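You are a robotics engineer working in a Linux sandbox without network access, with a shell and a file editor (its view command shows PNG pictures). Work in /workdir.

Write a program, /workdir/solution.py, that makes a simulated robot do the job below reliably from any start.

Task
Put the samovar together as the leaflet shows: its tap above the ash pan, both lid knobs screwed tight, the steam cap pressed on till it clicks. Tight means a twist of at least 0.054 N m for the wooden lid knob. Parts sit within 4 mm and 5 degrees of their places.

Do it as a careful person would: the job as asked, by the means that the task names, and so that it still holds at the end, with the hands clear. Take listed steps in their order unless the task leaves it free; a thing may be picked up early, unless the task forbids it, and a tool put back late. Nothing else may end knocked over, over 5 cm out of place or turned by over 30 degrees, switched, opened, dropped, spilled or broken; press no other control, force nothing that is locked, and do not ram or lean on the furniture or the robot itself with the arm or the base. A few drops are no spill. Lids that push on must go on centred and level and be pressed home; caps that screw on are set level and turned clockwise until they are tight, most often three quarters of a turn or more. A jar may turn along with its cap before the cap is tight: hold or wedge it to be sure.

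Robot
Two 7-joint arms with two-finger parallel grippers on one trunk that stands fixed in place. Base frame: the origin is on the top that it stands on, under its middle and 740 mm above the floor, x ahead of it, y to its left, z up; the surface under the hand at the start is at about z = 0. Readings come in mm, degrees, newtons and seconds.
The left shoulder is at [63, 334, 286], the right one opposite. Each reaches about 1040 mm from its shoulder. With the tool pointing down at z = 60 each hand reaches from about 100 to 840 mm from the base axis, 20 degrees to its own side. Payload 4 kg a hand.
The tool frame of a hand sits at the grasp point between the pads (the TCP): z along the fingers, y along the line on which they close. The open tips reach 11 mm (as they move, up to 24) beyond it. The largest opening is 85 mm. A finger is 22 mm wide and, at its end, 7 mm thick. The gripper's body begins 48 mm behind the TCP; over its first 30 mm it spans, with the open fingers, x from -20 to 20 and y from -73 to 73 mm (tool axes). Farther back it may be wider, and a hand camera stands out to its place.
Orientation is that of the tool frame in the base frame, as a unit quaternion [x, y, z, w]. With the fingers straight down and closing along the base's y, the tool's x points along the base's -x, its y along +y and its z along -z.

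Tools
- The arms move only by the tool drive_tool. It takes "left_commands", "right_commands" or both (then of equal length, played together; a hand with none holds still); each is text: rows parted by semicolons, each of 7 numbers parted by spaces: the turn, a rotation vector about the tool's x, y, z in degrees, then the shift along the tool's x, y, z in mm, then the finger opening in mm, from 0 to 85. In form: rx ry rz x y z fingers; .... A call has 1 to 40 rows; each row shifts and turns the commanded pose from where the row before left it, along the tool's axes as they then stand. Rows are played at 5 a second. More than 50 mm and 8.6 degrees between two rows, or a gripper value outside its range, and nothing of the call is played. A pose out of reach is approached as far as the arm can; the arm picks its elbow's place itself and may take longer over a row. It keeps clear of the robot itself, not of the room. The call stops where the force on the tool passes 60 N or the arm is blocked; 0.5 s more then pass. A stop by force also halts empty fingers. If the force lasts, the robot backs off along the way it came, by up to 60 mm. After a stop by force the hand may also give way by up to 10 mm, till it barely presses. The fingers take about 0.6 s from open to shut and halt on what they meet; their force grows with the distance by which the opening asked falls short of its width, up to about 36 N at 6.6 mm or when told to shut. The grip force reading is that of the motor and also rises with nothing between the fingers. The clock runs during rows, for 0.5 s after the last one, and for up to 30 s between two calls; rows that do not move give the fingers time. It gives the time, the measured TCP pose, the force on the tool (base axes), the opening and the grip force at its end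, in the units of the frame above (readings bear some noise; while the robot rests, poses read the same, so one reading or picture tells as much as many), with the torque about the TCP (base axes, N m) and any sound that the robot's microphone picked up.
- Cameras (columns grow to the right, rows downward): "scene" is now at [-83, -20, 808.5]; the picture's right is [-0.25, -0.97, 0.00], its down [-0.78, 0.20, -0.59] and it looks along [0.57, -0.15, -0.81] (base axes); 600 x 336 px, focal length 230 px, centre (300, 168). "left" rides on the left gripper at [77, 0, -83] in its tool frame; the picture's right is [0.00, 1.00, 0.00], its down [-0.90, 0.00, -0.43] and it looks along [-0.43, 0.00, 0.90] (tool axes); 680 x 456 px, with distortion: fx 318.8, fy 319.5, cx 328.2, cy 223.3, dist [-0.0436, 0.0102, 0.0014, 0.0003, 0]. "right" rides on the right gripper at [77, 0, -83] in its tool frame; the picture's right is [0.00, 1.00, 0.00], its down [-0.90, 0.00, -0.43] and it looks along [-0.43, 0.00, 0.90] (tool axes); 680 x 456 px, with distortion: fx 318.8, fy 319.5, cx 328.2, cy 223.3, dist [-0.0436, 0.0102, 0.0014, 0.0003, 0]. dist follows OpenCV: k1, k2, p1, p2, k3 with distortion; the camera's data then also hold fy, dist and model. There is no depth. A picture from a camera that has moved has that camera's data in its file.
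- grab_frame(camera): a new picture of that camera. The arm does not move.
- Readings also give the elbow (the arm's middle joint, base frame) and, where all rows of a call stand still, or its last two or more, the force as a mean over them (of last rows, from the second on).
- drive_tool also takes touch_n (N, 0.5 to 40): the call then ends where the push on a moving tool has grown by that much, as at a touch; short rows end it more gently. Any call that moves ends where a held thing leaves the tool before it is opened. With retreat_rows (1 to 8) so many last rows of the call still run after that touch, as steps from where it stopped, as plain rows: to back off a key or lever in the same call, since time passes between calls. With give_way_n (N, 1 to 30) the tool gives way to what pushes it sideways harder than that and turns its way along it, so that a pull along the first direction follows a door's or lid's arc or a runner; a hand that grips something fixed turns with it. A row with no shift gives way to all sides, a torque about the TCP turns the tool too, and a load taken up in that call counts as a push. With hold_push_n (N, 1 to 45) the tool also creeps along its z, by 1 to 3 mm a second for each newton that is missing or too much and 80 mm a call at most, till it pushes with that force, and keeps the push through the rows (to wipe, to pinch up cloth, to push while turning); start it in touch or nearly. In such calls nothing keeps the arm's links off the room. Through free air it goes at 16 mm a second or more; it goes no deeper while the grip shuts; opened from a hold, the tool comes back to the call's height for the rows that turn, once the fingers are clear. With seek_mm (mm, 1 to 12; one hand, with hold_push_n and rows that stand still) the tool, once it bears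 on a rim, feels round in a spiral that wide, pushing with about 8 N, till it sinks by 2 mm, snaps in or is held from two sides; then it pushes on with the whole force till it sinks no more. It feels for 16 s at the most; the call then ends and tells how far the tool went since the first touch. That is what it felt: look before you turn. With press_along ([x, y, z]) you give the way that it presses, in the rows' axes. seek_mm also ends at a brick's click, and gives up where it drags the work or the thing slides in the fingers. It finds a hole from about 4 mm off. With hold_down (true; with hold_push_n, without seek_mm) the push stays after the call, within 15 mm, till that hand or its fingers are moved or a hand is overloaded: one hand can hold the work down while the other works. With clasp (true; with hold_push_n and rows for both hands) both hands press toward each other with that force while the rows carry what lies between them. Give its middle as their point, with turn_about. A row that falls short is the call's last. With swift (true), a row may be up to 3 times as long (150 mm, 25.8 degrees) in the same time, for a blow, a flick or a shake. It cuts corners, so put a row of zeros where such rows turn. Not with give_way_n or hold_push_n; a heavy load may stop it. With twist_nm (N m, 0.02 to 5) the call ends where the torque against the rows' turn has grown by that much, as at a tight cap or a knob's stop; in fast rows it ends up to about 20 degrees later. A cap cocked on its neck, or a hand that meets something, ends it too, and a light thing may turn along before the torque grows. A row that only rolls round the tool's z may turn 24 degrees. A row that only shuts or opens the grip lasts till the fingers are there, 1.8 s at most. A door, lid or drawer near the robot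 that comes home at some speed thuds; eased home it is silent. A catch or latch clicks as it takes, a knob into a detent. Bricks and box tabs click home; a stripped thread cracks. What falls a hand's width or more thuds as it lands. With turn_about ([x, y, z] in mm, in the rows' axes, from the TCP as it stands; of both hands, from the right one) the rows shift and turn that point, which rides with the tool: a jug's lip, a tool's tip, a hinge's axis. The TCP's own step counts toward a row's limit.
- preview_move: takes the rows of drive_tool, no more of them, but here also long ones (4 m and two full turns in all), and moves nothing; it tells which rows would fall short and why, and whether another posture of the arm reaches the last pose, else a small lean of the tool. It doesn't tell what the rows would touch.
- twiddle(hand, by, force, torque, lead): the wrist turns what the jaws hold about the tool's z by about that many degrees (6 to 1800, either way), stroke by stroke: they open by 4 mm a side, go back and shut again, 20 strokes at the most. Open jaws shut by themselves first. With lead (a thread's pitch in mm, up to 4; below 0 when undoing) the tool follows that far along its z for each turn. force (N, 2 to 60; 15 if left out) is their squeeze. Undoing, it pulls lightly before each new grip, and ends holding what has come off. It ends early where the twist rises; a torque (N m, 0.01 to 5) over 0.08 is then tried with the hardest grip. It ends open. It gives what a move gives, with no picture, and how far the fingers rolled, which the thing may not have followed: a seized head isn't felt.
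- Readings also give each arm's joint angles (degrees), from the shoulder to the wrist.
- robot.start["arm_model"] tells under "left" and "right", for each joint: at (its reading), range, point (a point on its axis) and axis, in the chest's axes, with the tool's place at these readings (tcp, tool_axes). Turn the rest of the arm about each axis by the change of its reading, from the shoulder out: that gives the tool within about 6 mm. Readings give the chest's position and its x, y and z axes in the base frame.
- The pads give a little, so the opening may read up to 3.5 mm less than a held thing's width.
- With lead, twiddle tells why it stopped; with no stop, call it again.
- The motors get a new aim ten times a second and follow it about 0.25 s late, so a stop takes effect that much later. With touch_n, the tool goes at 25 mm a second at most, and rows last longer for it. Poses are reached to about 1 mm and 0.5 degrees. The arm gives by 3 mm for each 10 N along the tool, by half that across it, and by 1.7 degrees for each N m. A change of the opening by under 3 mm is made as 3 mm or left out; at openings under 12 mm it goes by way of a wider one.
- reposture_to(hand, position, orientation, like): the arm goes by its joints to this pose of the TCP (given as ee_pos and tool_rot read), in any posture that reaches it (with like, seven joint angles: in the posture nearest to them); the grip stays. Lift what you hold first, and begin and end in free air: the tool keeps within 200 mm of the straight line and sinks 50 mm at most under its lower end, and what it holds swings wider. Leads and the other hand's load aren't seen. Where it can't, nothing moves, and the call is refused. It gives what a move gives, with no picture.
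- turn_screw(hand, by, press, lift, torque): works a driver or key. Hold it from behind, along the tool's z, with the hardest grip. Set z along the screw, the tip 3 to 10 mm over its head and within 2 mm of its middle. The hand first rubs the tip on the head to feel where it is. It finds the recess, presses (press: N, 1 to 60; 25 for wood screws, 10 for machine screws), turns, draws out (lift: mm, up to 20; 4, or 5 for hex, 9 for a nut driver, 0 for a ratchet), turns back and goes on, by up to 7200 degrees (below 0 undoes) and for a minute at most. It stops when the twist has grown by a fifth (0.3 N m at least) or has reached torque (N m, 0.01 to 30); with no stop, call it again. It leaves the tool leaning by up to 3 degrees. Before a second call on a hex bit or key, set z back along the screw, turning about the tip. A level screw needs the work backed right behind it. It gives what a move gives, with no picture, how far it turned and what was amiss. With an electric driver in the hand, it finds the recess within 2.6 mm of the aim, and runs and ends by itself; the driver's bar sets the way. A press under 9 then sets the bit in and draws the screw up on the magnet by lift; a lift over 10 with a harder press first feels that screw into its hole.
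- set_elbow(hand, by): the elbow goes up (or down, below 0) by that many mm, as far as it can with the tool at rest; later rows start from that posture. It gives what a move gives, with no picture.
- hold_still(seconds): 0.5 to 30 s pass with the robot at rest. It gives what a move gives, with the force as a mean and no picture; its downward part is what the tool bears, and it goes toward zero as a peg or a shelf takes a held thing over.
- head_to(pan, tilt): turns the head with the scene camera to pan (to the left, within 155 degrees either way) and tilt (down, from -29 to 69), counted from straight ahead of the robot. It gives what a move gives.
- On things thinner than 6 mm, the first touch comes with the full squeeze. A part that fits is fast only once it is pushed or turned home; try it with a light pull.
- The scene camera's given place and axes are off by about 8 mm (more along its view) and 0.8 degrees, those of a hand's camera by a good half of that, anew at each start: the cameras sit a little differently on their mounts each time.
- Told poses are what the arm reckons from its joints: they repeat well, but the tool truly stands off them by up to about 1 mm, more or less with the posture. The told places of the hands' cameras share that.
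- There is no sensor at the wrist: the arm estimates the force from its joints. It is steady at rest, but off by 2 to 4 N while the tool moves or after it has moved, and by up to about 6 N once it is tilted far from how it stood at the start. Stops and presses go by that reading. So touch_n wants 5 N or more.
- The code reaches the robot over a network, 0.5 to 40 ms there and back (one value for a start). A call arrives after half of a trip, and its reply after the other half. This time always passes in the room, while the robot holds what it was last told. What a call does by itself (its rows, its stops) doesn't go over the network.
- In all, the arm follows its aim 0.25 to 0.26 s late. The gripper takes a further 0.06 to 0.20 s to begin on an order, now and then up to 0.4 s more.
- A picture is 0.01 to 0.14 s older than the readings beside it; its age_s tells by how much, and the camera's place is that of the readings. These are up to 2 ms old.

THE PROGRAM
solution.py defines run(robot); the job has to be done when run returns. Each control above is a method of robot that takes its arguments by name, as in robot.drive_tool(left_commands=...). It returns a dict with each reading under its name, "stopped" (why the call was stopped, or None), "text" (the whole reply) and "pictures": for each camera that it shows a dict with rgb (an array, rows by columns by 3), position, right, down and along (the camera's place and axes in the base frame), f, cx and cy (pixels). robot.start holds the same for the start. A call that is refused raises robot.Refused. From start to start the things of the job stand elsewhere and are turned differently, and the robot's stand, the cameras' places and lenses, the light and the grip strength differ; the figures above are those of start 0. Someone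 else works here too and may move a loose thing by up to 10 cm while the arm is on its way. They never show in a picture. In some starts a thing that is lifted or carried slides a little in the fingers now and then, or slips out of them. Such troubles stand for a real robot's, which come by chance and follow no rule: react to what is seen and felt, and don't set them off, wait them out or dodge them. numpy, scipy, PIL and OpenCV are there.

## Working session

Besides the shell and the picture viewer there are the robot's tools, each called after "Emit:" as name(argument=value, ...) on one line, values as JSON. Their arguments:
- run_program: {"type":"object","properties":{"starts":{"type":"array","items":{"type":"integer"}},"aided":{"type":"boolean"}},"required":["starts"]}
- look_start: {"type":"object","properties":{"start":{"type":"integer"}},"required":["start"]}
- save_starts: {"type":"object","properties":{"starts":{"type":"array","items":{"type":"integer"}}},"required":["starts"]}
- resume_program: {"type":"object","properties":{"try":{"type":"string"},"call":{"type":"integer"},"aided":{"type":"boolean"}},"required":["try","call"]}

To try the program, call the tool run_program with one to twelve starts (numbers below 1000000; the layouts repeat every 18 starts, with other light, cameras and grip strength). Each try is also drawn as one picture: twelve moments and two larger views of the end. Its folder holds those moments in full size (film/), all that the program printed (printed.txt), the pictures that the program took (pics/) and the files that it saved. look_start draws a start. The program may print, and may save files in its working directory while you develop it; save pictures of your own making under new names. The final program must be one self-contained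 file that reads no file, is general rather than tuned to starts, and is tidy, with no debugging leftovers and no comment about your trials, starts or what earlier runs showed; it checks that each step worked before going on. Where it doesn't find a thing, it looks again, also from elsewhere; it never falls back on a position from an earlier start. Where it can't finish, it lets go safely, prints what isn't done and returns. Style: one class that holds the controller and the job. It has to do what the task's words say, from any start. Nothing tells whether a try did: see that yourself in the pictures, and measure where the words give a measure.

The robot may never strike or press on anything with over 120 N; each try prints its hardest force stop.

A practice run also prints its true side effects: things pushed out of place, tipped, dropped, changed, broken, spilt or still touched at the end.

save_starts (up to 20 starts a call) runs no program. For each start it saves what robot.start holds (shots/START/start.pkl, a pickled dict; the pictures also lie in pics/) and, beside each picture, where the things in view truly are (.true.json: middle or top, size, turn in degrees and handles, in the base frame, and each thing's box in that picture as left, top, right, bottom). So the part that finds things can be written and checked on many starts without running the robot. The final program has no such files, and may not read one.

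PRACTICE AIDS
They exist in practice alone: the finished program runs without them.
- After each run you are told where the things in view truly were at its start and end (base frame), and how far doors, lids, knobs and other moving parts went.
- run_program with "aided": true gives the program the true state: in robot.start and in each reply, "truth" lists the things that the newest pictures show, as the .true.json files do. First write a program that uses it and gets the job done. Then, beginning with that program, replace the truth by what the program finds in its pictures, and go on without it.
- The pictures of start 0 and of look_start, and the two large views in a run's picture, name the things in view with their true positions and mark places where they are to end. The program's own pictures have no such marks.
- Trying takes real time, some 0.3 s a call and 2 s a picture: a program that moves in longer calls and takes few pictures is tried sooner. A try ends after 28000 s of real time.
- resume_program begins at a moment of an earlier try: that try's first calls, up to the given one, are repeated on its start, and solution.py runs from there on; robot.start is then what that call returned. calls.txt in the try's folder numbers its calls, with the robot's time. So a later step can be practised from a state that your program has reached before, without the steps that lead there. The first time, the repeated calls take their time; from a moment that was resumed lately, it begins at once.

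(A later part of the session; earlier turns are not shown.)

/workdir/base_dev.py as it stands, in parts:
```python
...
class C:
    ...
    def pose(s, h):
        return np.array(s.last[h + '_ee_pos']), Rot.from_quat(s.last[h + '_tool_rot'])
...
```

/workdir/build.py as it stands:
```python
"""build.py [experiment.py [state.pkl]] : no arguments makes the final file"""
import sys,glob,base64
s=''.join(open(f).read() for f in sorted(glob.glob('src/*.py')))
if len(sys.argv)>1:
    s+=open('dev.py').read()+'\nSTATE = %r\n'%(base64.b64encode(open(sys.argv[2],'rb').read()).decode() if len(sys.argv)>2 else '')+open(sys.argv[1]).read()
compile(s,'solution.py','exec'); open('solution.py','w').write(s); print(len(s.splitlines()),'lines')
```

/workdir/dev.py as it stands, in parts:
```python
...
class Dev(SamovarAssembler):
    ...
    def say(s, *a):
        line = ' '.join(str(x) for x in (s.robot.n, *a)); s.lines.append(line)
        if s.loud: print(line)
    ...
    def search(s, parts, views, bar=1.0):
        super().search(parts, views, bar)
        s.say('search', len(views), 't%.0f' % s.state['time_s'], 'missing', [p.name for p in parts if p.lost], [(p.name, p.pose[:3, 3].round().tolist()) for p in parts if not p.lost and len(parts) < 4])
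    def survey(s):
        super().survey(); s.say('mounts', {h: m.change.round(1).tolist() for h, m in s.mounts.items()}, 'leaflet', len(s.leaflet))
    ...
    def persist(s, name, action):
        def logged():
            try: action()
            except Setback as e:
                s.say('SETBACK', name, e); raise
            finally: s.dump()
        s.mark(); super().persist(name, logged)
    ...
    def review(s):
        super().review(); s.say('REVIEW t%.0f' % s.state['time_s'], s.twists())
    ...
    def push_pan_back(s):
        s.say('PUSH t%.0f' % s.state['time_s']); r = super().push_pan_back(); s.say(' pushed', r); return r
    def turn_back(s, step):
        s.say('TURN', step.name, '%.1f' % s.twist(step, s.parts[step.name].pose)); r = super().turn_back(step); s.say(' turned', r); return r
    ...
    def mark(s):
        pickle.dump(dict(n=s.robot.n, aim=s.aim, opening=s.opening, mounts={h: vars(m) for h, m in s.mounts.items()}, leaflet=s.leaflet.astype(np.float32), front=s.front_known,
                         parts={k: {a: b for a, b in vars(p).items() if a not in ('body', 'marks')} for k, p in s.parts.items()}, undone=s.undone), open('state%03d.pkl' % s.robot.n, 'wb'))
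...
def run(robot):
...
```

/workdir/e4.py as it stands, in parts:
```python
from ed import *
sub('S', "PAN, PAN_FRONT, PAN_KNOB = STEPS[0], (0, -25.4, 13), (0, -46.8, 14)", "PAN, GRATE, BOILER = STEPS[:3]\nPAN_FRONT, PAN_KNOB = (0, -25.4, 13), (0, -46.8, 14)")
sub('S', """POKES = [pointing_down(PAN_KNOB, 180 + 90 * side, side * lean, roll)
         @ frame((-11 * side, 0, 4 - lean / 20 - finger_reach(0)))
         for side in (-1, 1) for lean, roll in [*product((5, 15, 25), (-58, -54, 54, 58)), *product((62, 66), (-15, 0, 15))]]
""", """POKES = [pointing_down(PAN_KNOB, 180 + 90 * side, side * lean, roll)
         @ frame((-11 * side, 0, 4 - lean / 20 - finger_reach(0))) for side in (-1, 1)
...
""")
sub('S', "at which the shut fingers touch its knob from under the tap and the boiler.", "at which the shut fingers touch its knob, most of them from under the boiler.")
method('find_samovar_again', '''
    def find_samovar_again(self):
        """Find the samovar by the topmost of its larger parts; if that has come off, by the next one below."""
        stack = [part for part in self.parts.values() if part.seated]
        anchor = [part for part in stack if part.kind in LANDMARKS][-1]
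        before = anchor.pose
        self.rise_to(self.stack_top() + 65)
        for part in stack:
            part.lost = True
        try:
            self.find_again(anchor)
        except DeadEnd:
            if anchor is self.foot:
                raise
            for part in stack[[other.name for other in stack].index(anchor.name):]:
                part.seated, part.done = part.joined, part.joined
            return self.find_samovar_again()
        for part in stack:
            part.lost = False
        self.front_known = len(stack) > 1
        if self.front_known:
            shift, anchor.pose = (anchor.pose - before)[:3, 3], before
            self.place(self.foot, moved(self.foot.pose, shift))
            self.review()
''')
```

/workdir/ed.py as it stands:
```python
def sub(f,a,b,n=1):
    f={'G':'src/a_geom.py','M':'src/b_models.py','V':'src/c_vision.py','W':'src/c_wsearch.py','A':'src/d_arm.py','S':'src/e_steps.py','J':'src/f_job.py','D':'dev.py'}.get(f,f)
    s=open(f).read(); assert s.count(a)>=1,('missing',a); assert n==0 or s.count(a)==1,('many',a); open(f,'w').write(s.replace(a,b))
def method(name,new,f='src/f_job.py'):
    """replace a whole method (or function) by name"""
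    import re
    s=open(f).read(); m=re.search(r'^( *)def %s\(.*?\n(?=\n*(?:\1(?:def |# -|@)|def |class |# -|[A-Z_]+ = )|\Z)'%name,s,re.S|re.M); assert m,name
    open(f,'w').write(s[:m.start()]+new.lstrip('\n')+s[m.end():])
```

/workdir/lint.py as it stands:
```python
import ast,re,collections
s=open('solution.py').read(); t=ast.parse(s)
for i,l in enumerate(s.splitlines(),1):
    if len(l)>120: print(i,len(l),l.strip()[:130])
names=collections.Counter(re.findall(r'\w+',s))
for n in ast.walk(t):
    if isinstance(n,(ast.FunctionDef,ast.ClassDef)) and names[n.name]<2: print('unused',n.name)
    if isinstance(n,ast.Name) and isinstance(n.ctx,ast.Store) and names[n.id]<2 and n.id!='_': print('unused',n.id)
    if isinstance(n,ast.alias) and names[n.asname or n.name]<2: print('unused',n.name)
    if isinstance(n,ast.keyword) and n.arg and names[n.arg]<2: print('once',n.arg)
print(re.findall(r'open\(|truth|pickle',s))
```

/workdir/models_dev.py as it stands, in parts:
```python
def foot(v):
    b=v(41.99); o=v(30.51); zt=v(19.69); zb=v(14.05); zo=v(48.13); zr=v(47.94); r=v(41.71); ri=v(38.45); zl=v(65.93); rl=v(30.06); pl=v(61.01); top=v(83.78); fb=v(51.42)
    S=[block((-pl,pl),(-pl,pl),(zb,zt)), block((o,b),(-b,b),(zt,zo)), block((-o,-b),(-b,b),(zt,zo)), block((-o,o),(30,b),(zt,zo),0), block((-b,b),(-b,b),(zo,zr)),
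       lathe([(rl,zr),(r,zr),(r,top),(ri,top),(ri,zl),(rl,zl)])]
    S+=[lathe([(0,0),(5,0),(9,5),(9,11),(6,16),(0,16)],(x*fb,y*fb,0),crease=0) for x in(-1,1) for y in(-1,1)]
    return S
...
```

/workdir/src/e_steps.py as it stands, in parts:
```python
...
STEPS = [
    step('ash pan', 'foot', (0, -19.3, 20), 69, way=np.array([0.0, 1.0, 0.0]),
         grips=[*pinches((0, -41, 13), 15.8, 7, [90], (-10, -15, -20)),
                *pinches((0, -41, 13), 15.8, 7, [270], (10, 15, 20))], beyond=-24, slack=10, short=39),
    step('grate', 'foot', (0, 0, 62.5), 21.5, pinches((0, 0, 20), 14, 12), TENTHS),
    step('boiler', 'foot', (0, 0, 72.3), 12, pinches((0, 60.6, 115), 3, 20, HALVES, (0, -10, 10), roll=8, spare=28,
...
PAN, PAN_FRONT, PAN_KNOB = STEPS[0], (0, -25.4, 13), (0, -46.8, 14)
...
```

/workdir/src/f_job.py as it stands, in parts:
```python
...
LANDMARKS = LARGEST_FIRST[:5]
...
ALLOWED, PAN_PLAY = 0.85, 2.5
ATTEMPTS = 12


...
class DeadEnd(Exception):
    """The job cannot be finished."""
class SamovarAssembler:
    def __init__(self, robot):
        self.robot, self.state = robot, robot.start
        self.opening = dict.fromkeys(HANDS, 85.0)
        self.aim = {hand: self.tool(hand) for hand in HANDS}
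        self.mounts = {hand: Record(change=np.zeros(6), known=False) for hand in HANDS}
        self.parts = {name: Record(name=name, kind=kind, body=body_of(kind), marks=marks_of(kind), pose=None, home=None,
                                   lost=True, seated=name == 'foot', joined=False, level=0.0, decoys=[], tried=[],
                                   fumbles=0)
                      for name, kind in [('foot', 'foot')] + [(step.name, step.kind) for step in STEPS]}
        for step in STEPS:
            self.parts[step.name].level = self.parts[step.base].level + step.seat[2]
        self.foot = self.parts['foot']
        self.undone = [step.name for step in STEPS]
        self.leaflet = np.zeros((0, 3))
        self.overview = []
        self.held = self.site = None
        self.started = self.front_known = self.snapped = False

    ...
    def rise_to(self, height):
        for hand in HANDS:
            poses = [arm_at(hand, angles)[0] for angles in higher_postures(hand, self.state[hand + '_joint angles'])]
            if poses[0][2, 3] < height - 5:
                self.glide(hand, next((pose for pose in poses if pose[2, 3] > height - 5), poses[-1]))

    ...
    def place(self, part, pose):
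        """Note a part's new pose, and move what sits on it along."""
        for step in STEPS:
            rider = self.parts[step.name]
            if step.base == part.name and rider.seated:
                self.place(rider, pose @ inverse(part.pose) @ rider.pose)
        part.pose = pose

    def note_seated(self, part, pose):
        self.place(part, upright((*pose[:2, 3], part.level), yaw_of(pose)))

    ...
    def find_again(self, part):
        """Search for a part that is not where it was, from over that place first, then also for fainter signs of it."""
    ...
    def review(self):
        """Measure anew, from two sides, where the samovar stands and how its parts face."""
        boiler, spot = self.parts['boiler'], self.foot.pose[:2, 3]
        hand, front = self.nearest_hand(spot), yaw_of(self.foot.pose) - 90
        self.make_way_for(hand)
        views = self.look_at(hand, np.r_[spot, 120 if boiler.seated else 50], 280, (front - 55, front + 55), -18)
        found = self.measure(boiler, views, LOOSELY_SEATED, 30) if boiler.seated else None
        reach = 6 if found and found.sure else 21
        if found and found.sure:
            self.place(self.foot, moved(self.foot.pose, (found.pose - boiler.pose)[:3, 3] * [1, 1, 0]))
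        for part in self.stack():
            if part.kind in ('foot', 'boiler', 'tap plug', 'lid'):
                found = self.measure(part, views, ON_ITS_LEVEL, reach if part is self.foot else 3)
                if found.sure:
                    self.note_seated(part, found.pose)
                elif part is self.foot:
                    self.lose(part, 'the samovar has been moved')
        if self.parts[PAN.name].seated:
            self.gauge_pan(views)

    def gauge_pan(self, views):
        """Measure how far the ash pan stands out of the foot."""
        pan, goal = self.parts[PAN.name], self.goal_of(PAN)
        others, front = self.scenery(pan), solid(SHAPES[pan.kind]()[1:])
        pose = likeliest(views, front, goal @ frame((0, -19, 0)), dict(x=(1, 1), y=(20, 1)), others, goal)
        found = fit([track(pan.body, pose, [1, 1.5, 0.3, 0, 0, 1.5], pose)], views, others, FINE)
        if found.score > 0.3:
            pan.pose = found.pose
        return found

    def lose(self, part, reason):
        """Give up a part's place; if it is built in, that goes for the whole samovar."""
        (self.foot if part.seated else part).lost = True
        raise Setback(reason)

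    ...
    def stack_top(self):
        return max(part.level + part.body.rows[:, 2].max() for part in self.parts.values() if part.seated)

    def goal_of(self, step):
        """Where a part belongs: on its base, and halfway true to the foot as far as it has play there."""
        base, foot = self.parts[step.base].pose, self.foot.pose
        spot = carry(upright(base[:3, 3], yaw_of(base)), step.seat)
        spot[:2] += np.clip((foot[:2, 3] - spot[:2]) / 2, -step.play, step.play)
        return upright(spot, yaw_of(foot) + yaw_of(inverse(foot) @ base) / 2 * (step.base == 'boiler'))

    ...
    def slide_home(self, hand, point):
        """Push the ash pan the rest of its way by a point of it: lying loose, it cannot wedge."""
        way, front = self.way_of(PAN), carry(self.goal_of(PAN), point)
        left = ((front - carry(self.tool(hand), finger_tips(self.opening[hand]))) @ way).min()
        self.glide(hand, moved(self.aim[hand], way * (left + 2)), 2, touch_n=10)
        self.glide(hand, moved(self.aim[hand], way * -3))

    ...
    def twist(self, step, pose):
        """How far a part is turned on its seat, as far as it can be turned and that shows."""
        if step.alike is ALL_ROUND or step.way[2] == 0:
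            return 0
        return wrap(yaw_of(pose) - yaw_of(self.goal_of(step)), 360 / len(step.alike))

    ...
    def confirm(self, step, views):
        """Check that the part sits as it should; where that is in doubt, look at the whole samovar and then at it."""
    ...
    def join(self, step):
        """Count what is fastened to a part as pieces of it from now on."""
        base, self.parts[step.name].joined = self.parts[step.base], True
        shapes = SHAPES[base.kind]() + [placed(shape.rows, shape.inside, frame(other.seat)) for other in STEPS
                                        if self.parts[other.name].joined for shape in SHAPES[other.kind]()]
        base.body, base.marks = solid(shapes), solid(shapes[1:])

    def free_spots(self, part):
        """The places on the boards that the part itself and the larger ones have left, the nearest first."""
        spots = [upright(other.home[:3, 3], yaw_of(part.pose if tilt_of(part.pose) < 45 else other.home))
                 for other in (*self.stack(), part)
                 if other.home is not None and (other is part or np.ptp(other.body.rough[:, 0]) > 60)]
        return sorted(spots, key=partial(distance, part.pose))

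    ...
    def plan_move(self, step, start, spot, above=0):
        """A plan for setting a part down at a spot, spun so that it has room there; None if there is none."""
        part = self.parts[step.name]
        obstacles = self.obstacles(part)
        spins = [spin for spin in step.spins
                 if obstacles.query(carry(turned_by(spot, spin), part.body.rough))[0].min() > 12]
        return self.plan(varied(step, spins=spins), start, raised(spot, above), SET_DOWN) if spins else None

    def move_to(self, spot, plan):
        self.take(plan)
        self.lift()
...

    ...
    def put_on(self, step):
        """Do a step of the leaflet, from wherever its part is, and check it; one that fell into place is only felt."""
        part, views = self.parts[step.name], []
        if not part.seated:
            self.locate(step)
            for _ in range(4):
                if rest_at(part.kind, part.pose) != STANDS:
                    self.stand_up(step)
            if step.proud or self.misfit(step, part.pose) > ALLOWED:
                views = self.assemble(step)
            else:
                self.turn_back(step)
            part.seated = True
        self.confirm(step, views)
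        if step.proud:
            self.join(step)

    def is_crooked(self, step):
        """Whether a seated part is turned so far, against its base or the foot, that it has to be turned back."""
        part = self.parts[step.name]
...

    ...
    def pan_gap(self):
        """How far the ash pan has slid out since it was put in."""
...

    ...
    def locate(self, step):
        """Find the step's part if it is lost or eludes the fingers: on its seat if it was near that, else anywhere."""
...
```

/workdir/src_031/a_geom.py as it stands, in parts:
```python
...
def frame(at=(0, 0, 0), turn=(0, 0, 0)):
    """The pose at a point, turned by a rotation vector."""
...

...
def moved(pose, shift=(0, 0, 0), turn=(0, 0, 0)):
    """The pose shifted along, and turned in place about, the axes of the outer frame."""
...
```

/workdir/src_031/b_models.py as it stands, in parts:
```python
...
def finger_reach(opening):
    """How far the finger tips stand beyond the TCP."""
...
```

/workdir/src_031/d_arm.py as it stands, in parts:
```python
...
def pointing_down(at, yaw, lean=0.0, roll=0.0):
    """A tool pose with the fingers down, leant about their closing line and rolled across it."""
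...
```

```bash
cd /workdir && cp -r src src_043 && cat > e5.py <<'EOF'
from ed import *
sub('S', "PAN, PAN_FRONT, PAN_KNOB = STEPS[0], (0, -25.4, 13), (0, -46.8, 14)", "PAN, GRATE, BOILER = STEPS[:3]\nPAN_FRONT, PAN_KNOB = (0, -25.4, 13), (0, -46.8, 14)")
sub('S', """POKES = [pointing_down(PAN_KNOB, 180 + 90 * side, side * lean, roll)
         @ frame((-11 * side, 0, 4 - lean / 20 - finger_reach(0)))
         for side in (-1, 1) for lean, roll in [*product((5, 15, 25), (-58, -54, 54, 58)), *product((62, 66), (-15, 0, 15))]]
""", """POKES = [pointing_down(PAN_KNOB, 180 + 90 * side, side * lean, roll)
         @ frame((-11 * side, 0, 4 - lean / 20 - finger_reach(0))) for side in (-1, 1)
         for lean, roll in [*product((5, 15, 25), (-58, -54, 0, 54, 58)), *product((62, 66), (-15, 0, 15))]]
""")
sub('S', "at which the shut fingers touch its knob from under the tap and the boiler.", "at which the shut fingers touch its knob; most of them fit under the boiler.")
sub('J', """                                   lost=True, seated=name == 'foot', joined=False, level=0.0, decoys=[], tried=[],
                                   fumbles=0)""", """                                   lost=True, seated=name == 'foot', done=False, joined=False, level=0.0, decoys=[],
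                                   tried=[], fumbles=0)""")
sub('J', "        self.undone = [step.name for step in STEPS]\n", "")
sub('J', "        self.foot = self.parts['foot']\n", "        self.foot, self.boiler = self.parts['foot'], self.parts['boiler']\n")
sub('J', "ATTEMPTS = 12\n", "ATTEMPTS, REPEATS = 12, 3\n")
method('find_samovar_again', '''
    def find_samovar_again(self):
        """Find the samovar by the topmost of its larger parts; what has come off it has to be put on anew."""
        stack = [part for part in self.parts.values() if part.seated and not part.joined]
        anchor = [part for part in stack if part.kind in LANDMARKS][-1]
        before = anchor.pose
        self.rise_to(self.stack_top() + 65)
        for part in stack:
            part.lost = True
        try:
            self.find_again(anchor)
        except DeadEnd:
            if anchor is self.foot:
                raise
            for part in stack[stack.index(anchor):]:
                part.seated = part.done = False
            return self.find_samovar_again()
        for part in stack:
            part.lost = False
        self.front_known = len(stack) > 1
        if self.front_known:
            shift, anchor.pose = (anchor.pose - before)[:3, 3], before
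            self.place(self.foot, moved(self.foot.pose, shift))
            self.review()
''')
sub('J', """        boiler, spot = self.parts['boiler'], self.foot.pose[:2, 3]
""", """        boiler, spot = self.boiler, self.foot.pose[:2, 3]
""")
sub('J', """            self.place(self.foot, moved(self.foot.pose, (found.pose - boiler.pose)[:3, 3] * [1, 1, 0]))
""", """            self.place(self.foot, moved(self.foot.pose, (found.pose - boiler.pose)[:3, 3] * [1, 1, 0]))
        elif boiler.done:
            self.lose(boiler, 'the samovar has been moved')
""")
sub('J', "        if found.score > 0.3:\n            pan.pose = found.pose", "        if found.score > 0.45:\n            pan.pose = found.pose")
sub('J', """            else:
                self.turn_back(step)
            part.seated = True
        self.confirm(step, views)
        if step.proud:
            self.join(step)
""", """            elif step is not BOILER:
                self.turn_back(step)
            part.seated = True
        self.confirm(step, views)
        part.done = True
        if step.proud:
            self.join(step)

    def steps_left(self):
        return [step for step in STEPS if not self.parts[step.name].done]

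    def do_next_step(self):
        step = self.steps_left()[0]
        self.put_on(step)
        return step

    def take_boiler_off(self):
        """Go back to the step before the boiler, if a hand can stand that on a free spot."""
        boiler = self.boiler
        boiler.seated = boiler.done = False
        self.locate(BOILER)
        if boiler.pose[2, 3] > boiler.level / 2:
            plans = ((spot, self.plan_move(BOILER, boiler.pose, spot)) for spot in (boiler.home, *self.free_spots(boiler)))
            spot, plan = next((pair for pair in plans if pair[1]), (None, None))
            if plan is None:
                return
            self.move_to(spot, plan)
        self.parts[GRATE.name].done = False
''')
''' if False else """            elif step is not BOILER:
                self.turn_back(step)
            part.seated = True
        self.confirm(step, views)
        part.done = True
        if step.proud:
            self.join(step)
""")
EOF
grep -n "class Record" -A6 src/a_geom.py; grep -n "Record" src/a_geom.py | head -3; grep -n "undone" src/*.py *.py | grep -v "^e[0-9]" | grep -v "^final\|^solution" | cut -c1-140
```

```text
7:from types import SimpleNamespace as Record
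122:    return Record(rows=rows, inside=lambda points: inside(carry(back, points)))
208:    return Record(rows=rows, seam=seam, low=low, filled=filled, skin=thinned(skin, 3), rough=thinned(skin, 12))
src/f_job.py:49:        self.undone = [step.name for step in STEPS]
src/f_job.py:1111:            self.undone.remove(step.name)
src/f_job.py:1133:        faults = ['the %s is not on' % name for name in self.undone]
src/f_job.py:1135:                   if step.name not in self.undone and abs(self.twist(step, self.parts[step.name].pose)) > 5]
dev.py:110:                         parts={k: {a: b for a, b in vars(p).items() if a not in ('body', 'marks')} for k, p in s.parts.items()},
dev.py:115:        s.state = s.robot.r.start; s.aim = d['aim']; s.undone = d['undone']
xb.py:58:                d.persist(step.name, partial(d.put_on, step)); d.undone.remove(step.name)
xb.py:63:    d.finish(); print('undone', d.undone)
```

```bash
cd /workdir && python - <<'EOF'
s=open('e5.py').read()
s=s[:s.index("sub('J', \"\"\"            else:\n                self.turn_back(step)")]
s=s.replace("""            for part in stack[stack.index(anchor):]:
                part.seated = part.done = False
""","""            for part in stack:
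                if part.level >= anchor.level:
                    part.seated = part.done = False
""")
s+='''
sub('J', """            else:
                self.turn_back(step)
            part.seated = True
        self.confirm(step, views)
        if step.proud:
            self.join(step)
""", """            elif step is not BOILER:
                self.turn_back(step)
            part.seated = True
        self.confirm(step, views)
        part.done = True
        if step.proud:
            self.join(step)

    def steps_left(self):
        return [step for step in STEPS if not self.parts[step.name].done]

    def do_next_step(self):
        step = self.steps_left()[0]
        self.put_on(step)
        return step

    def take_boiler_off(self):
        \\"""Go back to the step before the boiler, if a hand can stand the boiler on a free spot.\\"""
        boiler = self.boiler
        boiler.seated = boiler.done = False
        self.locate(BOILER)
        if boiler.pose[2, 3] > boiler.level / 2:
            spots = boiler.home, *self.free_spots(boiler)
            spot = next((spot for spot in spots if self.plan_move(BOILER, boiler.pose, spot)), None)
            if spot is None:
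                return
            self.move_to(spot, self.plan_move(BOILER, boiler.pose, spot))
        self.parts[GRATE.name].done = False
""")
method('build', \'\'\'
    def build(self):
        """Do the leaflet's steps in their order, and put right on the way what they have disturbed.

        The empty boiler is easily thrown off the foot, so it is taken off before the ash pan is pushed back in.
        """
        self.survey()
        counts = Counter()
        while self.steps_left():
            name = self.steps_left()[0].name
            counts[name] += 1
            if counts[name] > REPEATS + 2:
                raise DeadEnd('the %s does not stay on' % name)
            step, ajar = self.persist(name, self.do_next_step), self.pan_gap() > PAN_PLAY
            with suppress(DeadEnd):
                if step is BOILER and ajar and counts[name] <= REPEATS:
                    self.persist(name, self.take_boiler_off)
                elif step.name in ('right knob', 'teapot lid') or step is GRATE and (ajar or self.is_crooked(step)):
                    self.persist('alignment', self.square_up)
\'\'\')
sub('J', """        faults = ['the %s is not on' % name for name in self.undone]
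        faults += ['the %s is turned' % step.name for step in STEPS
                   if step.name not in self.undone and abs(self.twist(step, self.parts[step.name].pose)) > 5]
""", """        faults = ['the %s is not on' % step.name for step in self.steps_left()]
        faults += ['the %s is turned' % step.name for step in STEPS
                   if self.parts[step.name].done and abs(self.twist(step, self.parts[step.name].pose)) > 5]
""")
sub('G', "from contextlib import", "from collections import Counter\\nfrom contextlib import")
sub('D', ", undone=s.undone)", ")")
sub('D', "; s.undone = d['undone']", "")
sub('D', "            try: action()\\n", "            try: return action()\\n")
sub('D', "s.mark(); super().persist(name, logged)", "s.mark(); return super().persist(name, logged)")
sub('D', "    def push_pan_back(s):", "    def take_boiler_off(s):\\n        s.say('OFF t%.0f' % s.state['time_s']); super().take_boiler_off(); s.say(' off', not s.parts['grate'].done)\\n    def push_pan_back(s):")
'''
open('e5.py','w').write(s)
EOF
PYTHONPATH=. python e5.py && head -12 src/a_geom.py && python build.py && python lint.py && python build.py x6.py && python fake.py 0 quiet | tail -3
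```

```text
"""Assemble the samovar: find each part by its 3-D edge model, carry it, seat it, check it."""
import re
from collections import namedtuple
from collections import Counter
from contextlib import suppress
from functools import lru_cache, partial
from itertools import accumulate, combinations, islice, product
from types import SimpleNamespace as Record

import cv2
import numpy as np
from scipy.ndimage import binary_erosion
2182 lines
unused __init__
once borderMode
once balanced_tree
once keepdims
once full_matrices
once orientation
once torque
once dtype
[]
2315 lines
The samovar is assembled.
0 sim 878 {'drive': 358, 'roll': 82, 'reposture': 201, 'twiddle': 238} cpu 15
```

```bash
cd /workdir && python - <<'EOF'
from ed import *
sub('G', "from collections import namedtuple\nfrom collections import Counter\n", "from collections import Counter, namedtuple\n")
EOF
cat > xc.py <<'EOF'
def experiment(d):
    def slide(hand, point):
        gap = [4, 7, 10, 14, 18, 22, 27, 33][int(abs(d.foot.pose[0, 3] * 1000)) % 8]; d.say('GAP', gap)
        SamovarAssembler.slide_home(d, hand, np.add(point, (0, -gap - 2, 0))); del d.slide_home
    def confirm(step, views): d.parts[step.name].seated = True; d.note_seated(d.parts[step.name], d.goal_of(step)); del d.confirm
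    d.slide_home, d.confirm = slide, confirm
    d.steps_left = lambda: [st for st in STEPS[:4] if not d.parts[st.name].done]
    d.run(); d.review()
    print('\n'.join(l for l in d.lines if re.search('GAP|GAUGE|ush|SETB|OFF|MOVED', l)))
EOF
python build.py xc.py
```

```text
2322 lines
```

Emit:
run_program(starts=[301,302,311,5,303,304,308,309], aided=true)

```text
start 301: the program ran to its end; ended at 419 s after 283 calls; force stops 0; side effects: none; picture: runs/044_start301/film.png
truly, at the start (base frame, mm): samovar foot middle [474.0, -192.0, 42.0], turned 101.0 degrees; fire grate middle [628.0, -447.0, 22.0], turned 91.0 degrees; samovar boiler middle [466.0, -425.0, 71.0], turned 91.0 degrees; flue pipe middle [410.0, -564.0, 83.0], turned 91.0 degrees; boiler lid middle [448.0, 21.0, 19.0], turned 93.0 degrees; teapot crown middle [579.0, 2.0, 29.0], turned 93.0 degrees; porcelain teapot middle [517.0, 179.0, 41.0], turned -177.0 degrees; tea strainer middle [642.0, 165.0, 29.0], turned 93.0 degrees; teapot lid middle [396.0, 174.0, 23.0], turned 93.0 degrees; ash pan middle [624.0, -342.0, 21.0], turned 91.0 degrees; tap plug middle [507.0, -565.0, 35.0], turned 91.0 degrees; wooden lid knob middle [655.0, -20.0, 21.0], turned 93.0 degrees; wooden lid knob middle [653.0, 35.0, 21.0], turned 93.0 degrees; steam cap middle [651.0, 90.0, 17.0], turned 93.0 degrees; boiler board middle [520.0, -449.0, 11.0], turned 91.0 degrees; samovar leaflet middle [238.0, 101.0, 133.0], turned 90.0 degrees
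truly, at the end (base frame, mm): samovar foot middle [479.0, -191.0, 42.0], turned 89.0 degrees; fire grate middle [479.0, -191.0, 76.0], turned 122.0 degrees; samovar boiler middle [507.0, -191.0, 135.0], turned 90.0 degrees; flue pipe middle [410.0, -564.0, 83.0], turned 91.0 degrees; boiler lid middle [448.0, 21.0, 19.0], turned 93.0 degrees; teapot crown middle [579.0, 2.0, 29.0], turned 93.0 degrees; porcelain teapot middle [517.0, 179.0, 41.0], turned -177.0 degrees; tea strainer middle [642.0, 165.0, 29.0], turned 93.0 degrees; teapot lid middle [396.0, 174.0, 23.0], turned 93.0 degrees; ash pan middle [501.0, -192.0, 33.0], turned 88.0 degrees; tap plug middle [575.0, -191.0, 128.0], turned 90.0 degrees; wooden lid knob middle [655.0, -20.0, 21.0], turned 93.0 degrees; wooden lid knob middle [653.0, 35.0, 21.0], turned 93.0 degrees; steam cap middle [651.0, 90.0, 17.0], turned 93.0 degrees; teapot board middle [525.0, 100.0, 4.0], turned 93.0 degrees; samovar leaflet middle [238.0, 101.0, 133.0], turned 90.0 degrees
The samovar is assembled.
69 GAP 7
127 GAUGE 0.72/120 gap 6.5 true y -26.5
135 OFF t211
161 GAUGE 0.76/174 gap 6.8 true y -26.5
177 GAUGE 0.77/168 gap 6.8 true y -26.5
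187  pushed True
194 GAUGE 0.77/90 gap 0.1 true y -19.2
216 MOVED drive_tool samovar foot [ 8. -3.  0. -6.  0.]
226 GAUGE 0.78/98 gap 2.1 true y -21.0
254 MOVED drive_tool samovar foot [-3.  4.  0. -6.  0.]
254 MOVED drive_tool samovar boiler [-2.  3.  0. -3.  0.]
265 GAUGE 0.76/108 gap 3.0 true y -22.0
283 GAUGE 0.78/99 gap 3.0 true y -22.0

start 302: the program ran to its end; ended at 266 s after 169 calls; force stops 0; side effects: none; picture: runs/044_start302/film.png
truly, at the start (base frame, mm): samovar foot middle [496.0, -201.0, 42.0], turned 83.0 degrees; fire grate middle [619.0, -459.0, 22.0], turned 89.0 degrees; samovar boiler middle [459.0, -430.0, 71.0], turned 89.0 degrees; flue pipe middle [397.0, -566.0, 83.0], turned 89.0 degrees; boiler lid middle [435.0, 15.0, 19.0], turned 90.0 degrees; teapot crown middle [565.0, -10.0, 29.0], turned 90.0 degrees; porcelain teapot middle [510.0, 170.0, 41.0], turned 180.0 degrees; tea strainer middle [635.0, 150.0, 29.0], turned 90.0 degrees; teapot lid middle [389.0, 170.0, 23.0], turned 90.0 degrees; ash pan middle [621.0, -354.0, 21.0], turned 89.0 degrees; tap plug middle [494.0, -571.0, 35.0], turned 89.0 degrees; wooden lid knob middle [640.0, -35.0, 21.0], turned 90.0 degrees; wooden lid knob middle [640.0, 20.0, 21.0], turned 90.0 degrees; steam cap middle [640.0, 75.0, 17.0], turned 90.0 degrees; teapot board middle [515.0, 90.0, 4.0], turned 90.0 degrees; boiler board middle [511.0, -457.0, 11.0], turned 89.0 degrees
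truly, at the end (base frame, mm): samovar foot middle [496.0, -201.0, 42.0], turned 83.0 degrees; fire grate middle [496.0, -201.0, 76.0], turned 119.0 degrees; samovar boiler middle [523.0, -203.0, 135.0], turned 84.0 degrees; flue pipe middle [397.0, -566.0, 83.0], turned 89.0 degrees; boiler lid middle [435.0, 15.0, 19.0], turned 90.0 degrees; teapot crown middle [565.0, -10.0, 29.0], turned 90.0 degrees; porcelain teapot middle [510.0, 170.0, 41.0], turned 180.0 degrees; tea strainer middle [635.0, 150.0, 29.0], turned 90.0 degrees; teapot lid middle [389.0, 170.0, 23.0], turned 90.0 degrees; ash pan middle [517.0, -203.0, 33.0], turned 83.0 degrees; tap plug middle [591.0, -210.0, 128.0], turned 83.0 degrees; wooden lid knob middle [640.0, -35.0, 21.0], turned 90.0 degrees; wooden lid knob middle [640.0, 20.0, 21.0], turned 90.0 degrees; steam cap middle [640.0, 75.0, 17.0], turned 90.0 degrees; teapot board middle [515.0, 90.0, 4.0], turned 90.0 degrees; boiler board middle [511.0, -457.0, 11.0], turned 89.0 degrees
The samovar is assembled.
69 GAP 4
126 GAUGE 0.76/94 gap 1.9 true y -21.1
169 GAUGE 0.80/104 gap 1.9 true y -21.1

start 311: the program ran to its end; ended at 459 s after 283 calls; force stops 0; side effects: none; picture: runs/044_start311/film.png
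truly, at the start (base frame, mm): samovar foot middle [378.0, 84.0, 42.0], turned 56.0 degrees; fire grate middle [268.0, -197.0, 22.0], turned 46.0 degrees; samovar boiler middle [171.0, -66.0, 71.0], turned 46.0 degrees; flue pipe middle [33.0, -122.0, 83.0], turned 46.0 degrees; boiler lid middle [469.0, 257.0, 19.0], turned 52.0 degrees; teapot crown middle [556.0, 157.0, 29.0], turned 52.0 degrees; porcelain teapot middle [624.0, 332.0, 41.0], turned 142.0 degrees; tea strainer middle [710.0, 239.0, 29.0], turned 52.0 degrees; teapot lid middle [529.0, 407.0, 23.0], turned 52.0 degrees; ash pan middle [341.0, -121.0, 21.0], turned 46.0 degrees; tap plug middle [100.0, -192.0, 35.0], turned 46.0 degrees; wooden lid knob middle [599.0, 91.0, 21.0], turned 52.0 degrees; wooden lid knob middle [634.0, 134.0, 21.0], turned 52.0 degrees; steam cap middle [668.0, 177.0, 17.0], turned 52.0 degrees; boiler board middle [191.0, -121.0, 11.0], turned 46.0 degrees; teapot board middle [579.0, 267.0, 4.0], turned 52.0 degrees
truly, at the end (base frame, mm): samovar foot middle [378.0, 84.0, 42.0], turned 56.0 degrees; samovar boiler middle [399.0, 70.0, 135.0], turned 56.0 degrees; flue pipe middle [33.0, -122.0, 83.0], turned 46.0 degrees; boiler lid middle [469.0, 257.0, 19.0], turned 52.0 degrees; teapot crown middle [556.0, 157.0, 29.0], turned 52.0 degrees; porcelain teapot middle [624.0, 332.0, 41.0], turned 142.0 degrees; tea strainer middle [710.0, 239.0, 29.0], turned 52.0 degrees; teapot lid middle [529.0, 407.0, 23.0], turned 52.0 degrees; ash pan middle [393.0, 74.0, 33.0], turned 56.0 degrees; tap plug middle [456.0, 33.0, 128.0], turned 56.0 degrees; wooden lid knob middle [599.0, 91.0, 21.0], turned 52.0 degrees; wooden lid knob middle [634.0, 134.0, 21.0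], turned 52.0 degrees; teapot board middle [579.0, 267.0, 4.0], turned 52.0 degrees; boiler board middle [191.0, -121.0, 11.0], turned 46.0 degrees
The samovar is assembled.
79 GAP 10
137 GAUGE 0.65/118 gap 9.0 true y -28.0
145 OFF t254
171 GAUGE 0.70/170 gap 9.2 true y -28.0
187 GAUGE 0.70/173 gap 9.3 true y -28.0
200  pushed True
210 GAUGE 0.69/94 gap -0.2 true y -18.0
241 GAUGE 0.65/65 gap -0.2 true y -18.0
283 GAUGE 0.63/68 gap -0.4 true y -18.0

start 5: the program ran to its end; ended at 467 s after 284 calls; force stops 0; side effects: none; picture: runs/044_start5/film.png
truly, at the start (base frame, mm): samovar foot middle [378.0, 84.0, 42.0], turned 56.0 degrees; fire grate middle [268.0, -197.0, 22.0], turned 46.0 degrees; samovar boiler middle [171.0, -66.0, 71.0], turned 46.0 degrees; flue pipe middle [33.0, -122.0, 83.0], turned 46.0 degrees; boiler lid middle [469.0, 257.0, 19.0], turned 52.0 degrees; teapot crown middle [556.0, 157.0, 29.0], turned 52.0 degrees; porcelain teapot middle [624.0, 333.0, 41.0], turned 142.0 degrees; tea strainer middle [710.0, 239.0, 29.0], turned 52.0 degrees; teapot lid middle [529.0, 407.0, 23.0], turned 52.0 degrees; ash pan middle [341.0, -121.0, 21.0], turned 46.0 degrees; tap plug middle [100.0, -192.0, 35.0], turned 46.0 degrees; wooden lid knob middle [599.0, 91.0, 21.0], turned 52.0 degrees; wooden lid knob middle [634.0, 134.0, 21.0], turned 52.0 degrees; steam cap middle [668.0, 177.0, 17.0], turned 52.0 degrees; samovar leaflet middle [374.0, 519.0, 133.0], turned 43.0 degrees; teapot board middle [579.0, 267.0, 4.0], turned 52.0 degrees
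truly, at the end (base frame, mm): samovar foot middle [378.0, 84.0, 42.0], turned 56.0 degrees; samovar boiler middle [400.0, 71.0, 135.0], turned 56.0 degrees; flue pipe middle [33.0, -122.0, 83.0], turned 46.0 degrees; boiler lid middle [469.0, 257.0, 19.0], turned 52.0 degrees; teapot crown middle [556.0, 157.0, 29.0], turned 52.0 degrees; porcelain teapot middle [624.0, 333.0, 41.0], turned 142.0 degrees; tea strainer middle [710.0, 239.0, 29.0], turned 52.0 degrees; teapot lid middle [529.0, 407.0, 23.0], turned 52.0 degrees; ash pan middle [393.0, 74.0, 33.0], turned 56.0 degrees; tap plug middle [457.0, 33.0, 128.0], turned 56.0 degrees; wooden lid knob middle [634.0, 134.0, 21.0], turned 52.0 degrees; teapot board middle [579.0, 267.0, 4.0], turned 52.0 degrees; boiler board middle [191.0, -121.0, 11.0], turned 46.0 degrees
The samovar is assembled.
79 GAP 14
138 GAUGE 0.72/130 gap 12.6 true y -31.1
146 OFF t261
172 GAUGE 0.75/169 gap 12.7 true y -31.1
188 GAUGE 0.75/173 gap 12.6 true y -31.1
201  pushed True
211 GAUGE 0.76/95 gap -0.3 true y -18.0
242 GAUGE 0.67/61 gap -0.2 true y -18.0
284 GAUGE 0.70/66 gap -0.3 true y -18.0

start 303: the program ran to its end; ended at 452 s after 298 calls; force stops 0; side effects: none; picture: runs/044_start303/film.png
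truly, at the start (base frame, mm): samovar foot middle [505.0, -216.0, 42.0], turned 91.0 degrees; fire grate middle [610.0, -456.0, 22.0], turned 91.0 degrees; samovar boiler middle [449.0, -434.0, 71.0], turned 91.0 degrees; flue pipe middle [392.0, -572.0, 83.0], turned 91.0 degrees; boiler lid middle [448.0, 12.0, 19.0], turned 90.0 degrees; teapot crown middle [578.0, -13.0, 29.0], turned 90.0 degrees; porcelain teapot middle [523.0, 167.0, 41.0], turned -180.0 degrees; tea strainer middle [648.0, 147.0, 29.0], turned 90.0 degrees; teapot lid middle [402.0, 167.0, 23.0], turned 90.0 degrees; ash pan middle [608.0, -351.0, 21.0], turned 91.0 degrees; tap plug middle [489.0, -573.0, 35.0], turned 91.0 degrees; wooden lid knob middle [653.0, -38.0, 21.0], turned 90.0 degrees; wooden lid knob middle [653.0, 17.0, 21.0], turned 90.0 degrees; steam cap middle [653.0, 72.0, 17.0], turned 90.0 degrees; boiler board middle [502.0, -458.0, 11.0], turned 91.0 degrees; teapot board middle [528.0, 87.0, 4.0], turned 90.0 degrees
truly, at the end (base frame, mm): samovar foot middle [505.0, -215.0, 42.0], turned 95.0 degrees; fire grate middle [506.0, -216.0, 76.0], turned 131.0 degrees; samovar boiler middle [531.0, -213.0, 135.0], turned 95.0 degrees; flue pipe middle [392.0, -571.0, 83.0], turned 91.0 degrees; boiler lid middle [448.0, 12.0, 19.0], turned 90.0 degrees; teapot crown middle [578.0, -13.0, 29.0], turned 90.0 degrees; porcelain teapot middle [523.0, 167.0, 41.0], turned -180.0 degrees; tea strainer middle [648.0, 147.0, 29.0], turned 90.0 degrees; teapot lid middle [402.0, 167.0, 23.0], turned 90.0 degrees; ash pan middle [524.0, -214.0, 33.0], turned 95.0 degrees; tap plug middle [599.0, -207.0, 128.0], turned 94.0 degrees; wooden lid knob middle [653.0, -38.0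, 21.0], turned 90.0 degrees; wooden lid knob middle [653.0, 17.0, 21.0], turned 90.0 degrees; steam cap middle [653.0, 72.0, 17.0], turned 90.0 degrees; teapot board middle [528.0, 87.0, 4.0], turned 90.0 degrees; boiler board middle [502.0, -458.0, 11.0], turned 91.0 degrees
Setback with the alignment: it stands a little differently than was thought.
The samovar is assembled.
68 GAP 22
126 GAUGE 0.71/182 gap 21.4 true y -40.0
134 OFF t216
140 MOVED drive_tool samovar foot [0. 1. 0. 4. 0.]
160 GAUGE 0.78/237 gap 22.0 true y -41.1
176 GAUGE 0.73/240 gap 22.1 true y -41.1
186  pushed True
193 GAUGE 0.81/91 gap -0.2 true y -19.0
196 SETBACK alignment it stands a little differently than was thought
205 GAUGE 0.81/96 gap -0.3 true y -19.0
224 GAUGE 0.78/94 gap -0.2 true y -19.0
255 GAUGE 0.80/65 gap -0.1 true y -19.0
298 GAUGE 0.78/64 gap -0.3 true y -19.0

start 304: the program ran to its end; ended at 399 s after 267 calls; force stops 0; side effects: none; picture: runs/044_start304/film.png
truly, at the start (base frame, mm): samovar foot middle [514.0, -176.0, 42.0], turned 109.0 degrees; fire grate middle [618.0, -460.0, 22.0], turned 92.0 degrees; samovar boiler middle [457.0, -439.0, 71.0], turned 92.0 degrees; flue pipe middle [402.0, -578.0, 83.0], turned 92.0 degrees; boiler lid middle [433.0, 20.0, 19.0], turned 89.0 degrees; teapot crown middle [563.0, -8.0, 29.0], turned 89.0 degrees; porcelain teapot middle [512.0, 173.0, 41.0], turned 179.0 degrees; tea strainer middle [636.0, 150.0, 29.0], turned 89.0 degrees; teapot lid middle [391.0, 176.0, 23.0], turned 89.0 degrees; ash pan middle [614.0, -355.0, 21.0], turned 92.0 degrees; tap plug middle [499.0, -578.0, 35.0], turned 92.0 degrees; wooden lid knob middle [637.0, -35.0, 21.0], turned 89.0 degrees; wooden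 lid knob middle [638.0, 20.0, 21.0], turned 89.0 degrees; steam cap middle [640.0, 75.0, 17.0], turned 89.0 degrees; boiler board middle [511.0, -463.0, 11.0], turned 92.0 degrees; teapot board middle [515.0, 93.0, 4.0], turned 89.0 degrees
truly, at the end (base frame, mm): samovar foot middle [514.0, -176.0, 42.0], turned 109.0 degrees; fire grate middle [513.0, -176.0, 76.0], turned 109.0 degrees; samovar boiler middle [538.0, -166.0, 135.0], turned 110.0 degrees; flue pipe middle [402.0, -578.0, 83.0], turned 92.0 degrees; boiler lid middle [433.0, 20.0, 19.0], turned 89.0 degrees; teapot crown middle [563.0, -8.0, 29.0], turned 89.0 degrees; porcelain teapot middle [512.0, 173.0, 41.0], turned 179.0 degrees; tea strainer middle [636.0, 150.0, 29.0], turned 89.0 degrees; teapot lid middle [391.0, 176.0, 23.0], turned 89.0 degrees; ash pan middle [531.0, -169.0, 33.0], turned 109.0 degrees; tap plug middle [602.0, -143.0, 128.0], turned 109.0 degrees; wooden lid knob middle [637.0, -35.0, 21.0], turned 89.0 degrees; wooden lid knob middle [638.0, 20.0, 21.0], turned 89.0 degrees; steam cap middle [640.0, 75.0, 17.0], turned 89.0 degrees; teapot board middle [515.0, 93.0, 4.0], turned 89.0 degrees; samovar leaflet middle [238.0, 151.0, 133.0], turned 90.0 degrees
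The samovar is assembled.
69 GAP 27
127 GAUGE 0.72/186 gap 26.0 true y -45.9
135 OFF t210
161 GAUGE 0.70/239 gap 26.2 true y -45.9
177 GAUGE 0.69/241 gap 26.2 true y -45.9
187  pushed True
194 GAUGE 0.65/94 gap 0.1 true y -18.4
224 GAUGE 0.59/62 gap -0.1 true y -18.4
267 GAUGE 0.58/66 gap -0.1 true y -18.4

start 308: the program ran to its end; ended at 401 s after 268 calls; force stops 0; side effects: none; picture: runs/044_start308/film.png
truly, at the start (base frame, mm): samovar foot middle [474.0, -212.0, 42.0], turned 100.0 degrees; fire grate middle [614.0, -462.0, 22.0], turned 90.0 degrees; samovar boiler middle [453.0, -437.0, 71.0], turned 90.0 degrees; flue pipe middle [394.0, -575.0, 83.0], turned 90.0 degrees; boiler lid middle [443.0, 16.0, 19.0], turned 90.0 degrees; teapot crown middle [573.0, -9.0, 29.0], turned 90.0 degrees; porcelain teapot middle [519.0, 171.0, 41.0], turned 180.0 degrees; tea strainer middle [643.0, 151.0, 29.0], turned 90.0 degrees; teapot lid middle [397.0, 171.0, 23.0], turned 90.0 degrees; ash pan middle [613.0, -357.0, 21.0], turned 90.0 degrees; tap plug middle [491.0, -577.0, 35.0], turned 90.0 degrees; wooden lid knob middle [648.0, -34.0, 21.0], turned 90.0 degrees; wooden lid knob middle [648.0, 21.0, 21.0], turned 90.0 degrees; steam cap middle [648.0, 76.0, 17.0], turned 90.0 degrees; teapot board middle [523.0, 91.0, 4.0], turned 90.0 degrees; boiler board middle [506.0, -462.0, 11.0], turned 90.0 degrees
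truly, at the end (base frame, mm): samovar foot middle [474.0, -213.0, 42.0], turned 100.0 degrees; fire grate middle [474.0, -213.0, 76.0], turned 136.0 degrees; samovar boiler middle [500.0, -205.0, 135.0], turned 106.0 degrees; flue pipe middle [394.0, -575.0, 83.0], turned 90.0 degrees; boiler lid middle [443.0, 16.0, 19.0], turned 90.0 degrees; teapot crown middle [573.0, -9.0, 29.0], turned 90.0 degrees; porcelain teapot middle [519.0, 171.0, 41.0], turned 180.0 degrees; tea strainer middle [643.0, 151.0, 29.0], turned 90.0 degrees; teapot lid middle [397.0, 171.0, 23.0], turned 90.0 degrees; ash pan middle [493.0, -209.0, 33.0], turned 101.0 degrees; tap plug middle [565.0, -187.0, 128.0], turned 103.0 degrees; wooden lid knob middle [648.0, -34.0, 21.0], turned 90.0 degrees; wooden lid knob middle [648.0, 21.0, 21.0], turned 90.0 degrees; steam cap middle [648.0, 76.0, 17.0], turned 90.0 degrees; teapot board middle [523.0, 91.0, 4.0], turned 90.0 degrees; boiler board middle [506.0, -462.0, 11.0], turned 90.0 degrees
Not done: the boiler is turned.
70 GAP 18
128 GAUGE 0.67/175 gap 16.9 true y -36.5
136 OFF t217
162 GAUGE 0.56/236 gap 17.2 true y -36.5
178 GAUGE 0.55/234 gap 17.3 true y -36.5
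188  pushed True
195 GAUGE 0.66/92 gap -0.1 true y -19.2
225 GAUGE 0.60/60 gap 0.7 true y -19.4
268 GAUGE 0.62/60 gap 0.4 true y -19.4

start 309: the program ran to its end; ended at 406 s after 268 calls; force stops 0; side effects: none; picture: runs/044_start309/film.png
truly, at the start (base frame, mm): samovar foot middle [511.0, -157.0, 42.0], turned 94.0 degrees; fire grate middle [616.0, -458.0, 22.0], turned 88.0 degrees; samovar boiler middle [456.0, -427.0, 71.0], turned 88.0 degrees; flue pipe middle [392.0, -562.0, 83.0], turned 88.0 degrees; boiler lid middle [435.0, 15.0, 19.0], turned 90.0 degrees; teapot crown middle [565.0, -10.0, 29.0], turned 90.0 degrees; porcelain teapot middle [510.0, 170.0, 41.0], turned 180.0 degrees; tea strainer middle [635.0, 150.0, 29.0], turned 90.0 degrees; teapot lid middle [389.0, 170.0, 23.0], turned 90.0 degrees; ash pan middle [619.0, -353.0, 21.0], turned 88.0 degrees; tap plug middle [489.0, -568.0, 35.0], turned 88.0 degrees; wooden lid knob middle [640.0, -35.0, 21.0], turned 90.0 degrees; wooden lid knob middle [640.0, 20.0, 21.0], turned 90.0 degrees; steam cap middle [640.0, 75.0, 17.0], turned 90.0 degrees; boiler board middle [508.0, -454.0, 11.0], turned 88.0 degrees; samovar leaflet middle [235.0, 95.0, 133.0], turned 88.0 degrees
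truly, at the end (base frame, mm): samovar foot middle [511.0, -157.0, 42.0], turned 94.0 degrees; fire grate middle [511.0, -157.0, 76.0], turned 130.0 degrees; samovar boiler middle [539.0, -155.0, 135.0], turned 95.0 degrees; flue pipe middle [392.0, -562.0, 83.0], turned 88.0 degrees; boiler lid middle [435.0, 15.0, 19.0], turned 90.0 degrees; teapot crown middle [565.0, -10.0, 29.0], turned 90.0 degrees; porcelain teapot middle [510.0, 170.0, 41.0], turned 180.0 degrees; tea strainer middle [635.0, 150.0, 29.0], turned 90.0 degrees; teapot lid middle [389.0, 170.0, 23.0], turned 90.0 degrees; ash pan middle [530.0, -155.0, 33.0], turned 94.0 degrees; tap plug middle [606.0, -150.0, 128.0], turned 94.0 degrees; wooden lid knob middle [640.0, -35.0, 21.0], turned 90.0 degrees; wooden lid knob middle [640.0, 20.0, 21.0], turned 90.0 degrees; steam cap middle [640.0, 75.0, 17.0], turned 90.0 degrees; teapot board middle [515.0, 90.0, 4.0], turned 90.0 degrees; samovar leaflet middle [235.0, 95.0, 133.0], turned 88.0 degrees
The samovar is assembled.
69 GAP 7
127 GAUGE 0.65/122 gap 5.7 true y -26.1
135 OFF t218
161 GAUGE 0.68/169 gap 6.1 true y -26.0
177 GAUGE 0.70/169 gap 6.1 true y -26.0
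187  pushed True
194 GAUGE 0.72/90 gap -0.2 true y -19.0
225 GAUGE 0.67/59 gap -0.4 true y -19.1
268 GAUGE 0.68/64 gap -0.3 true y -19.1
```

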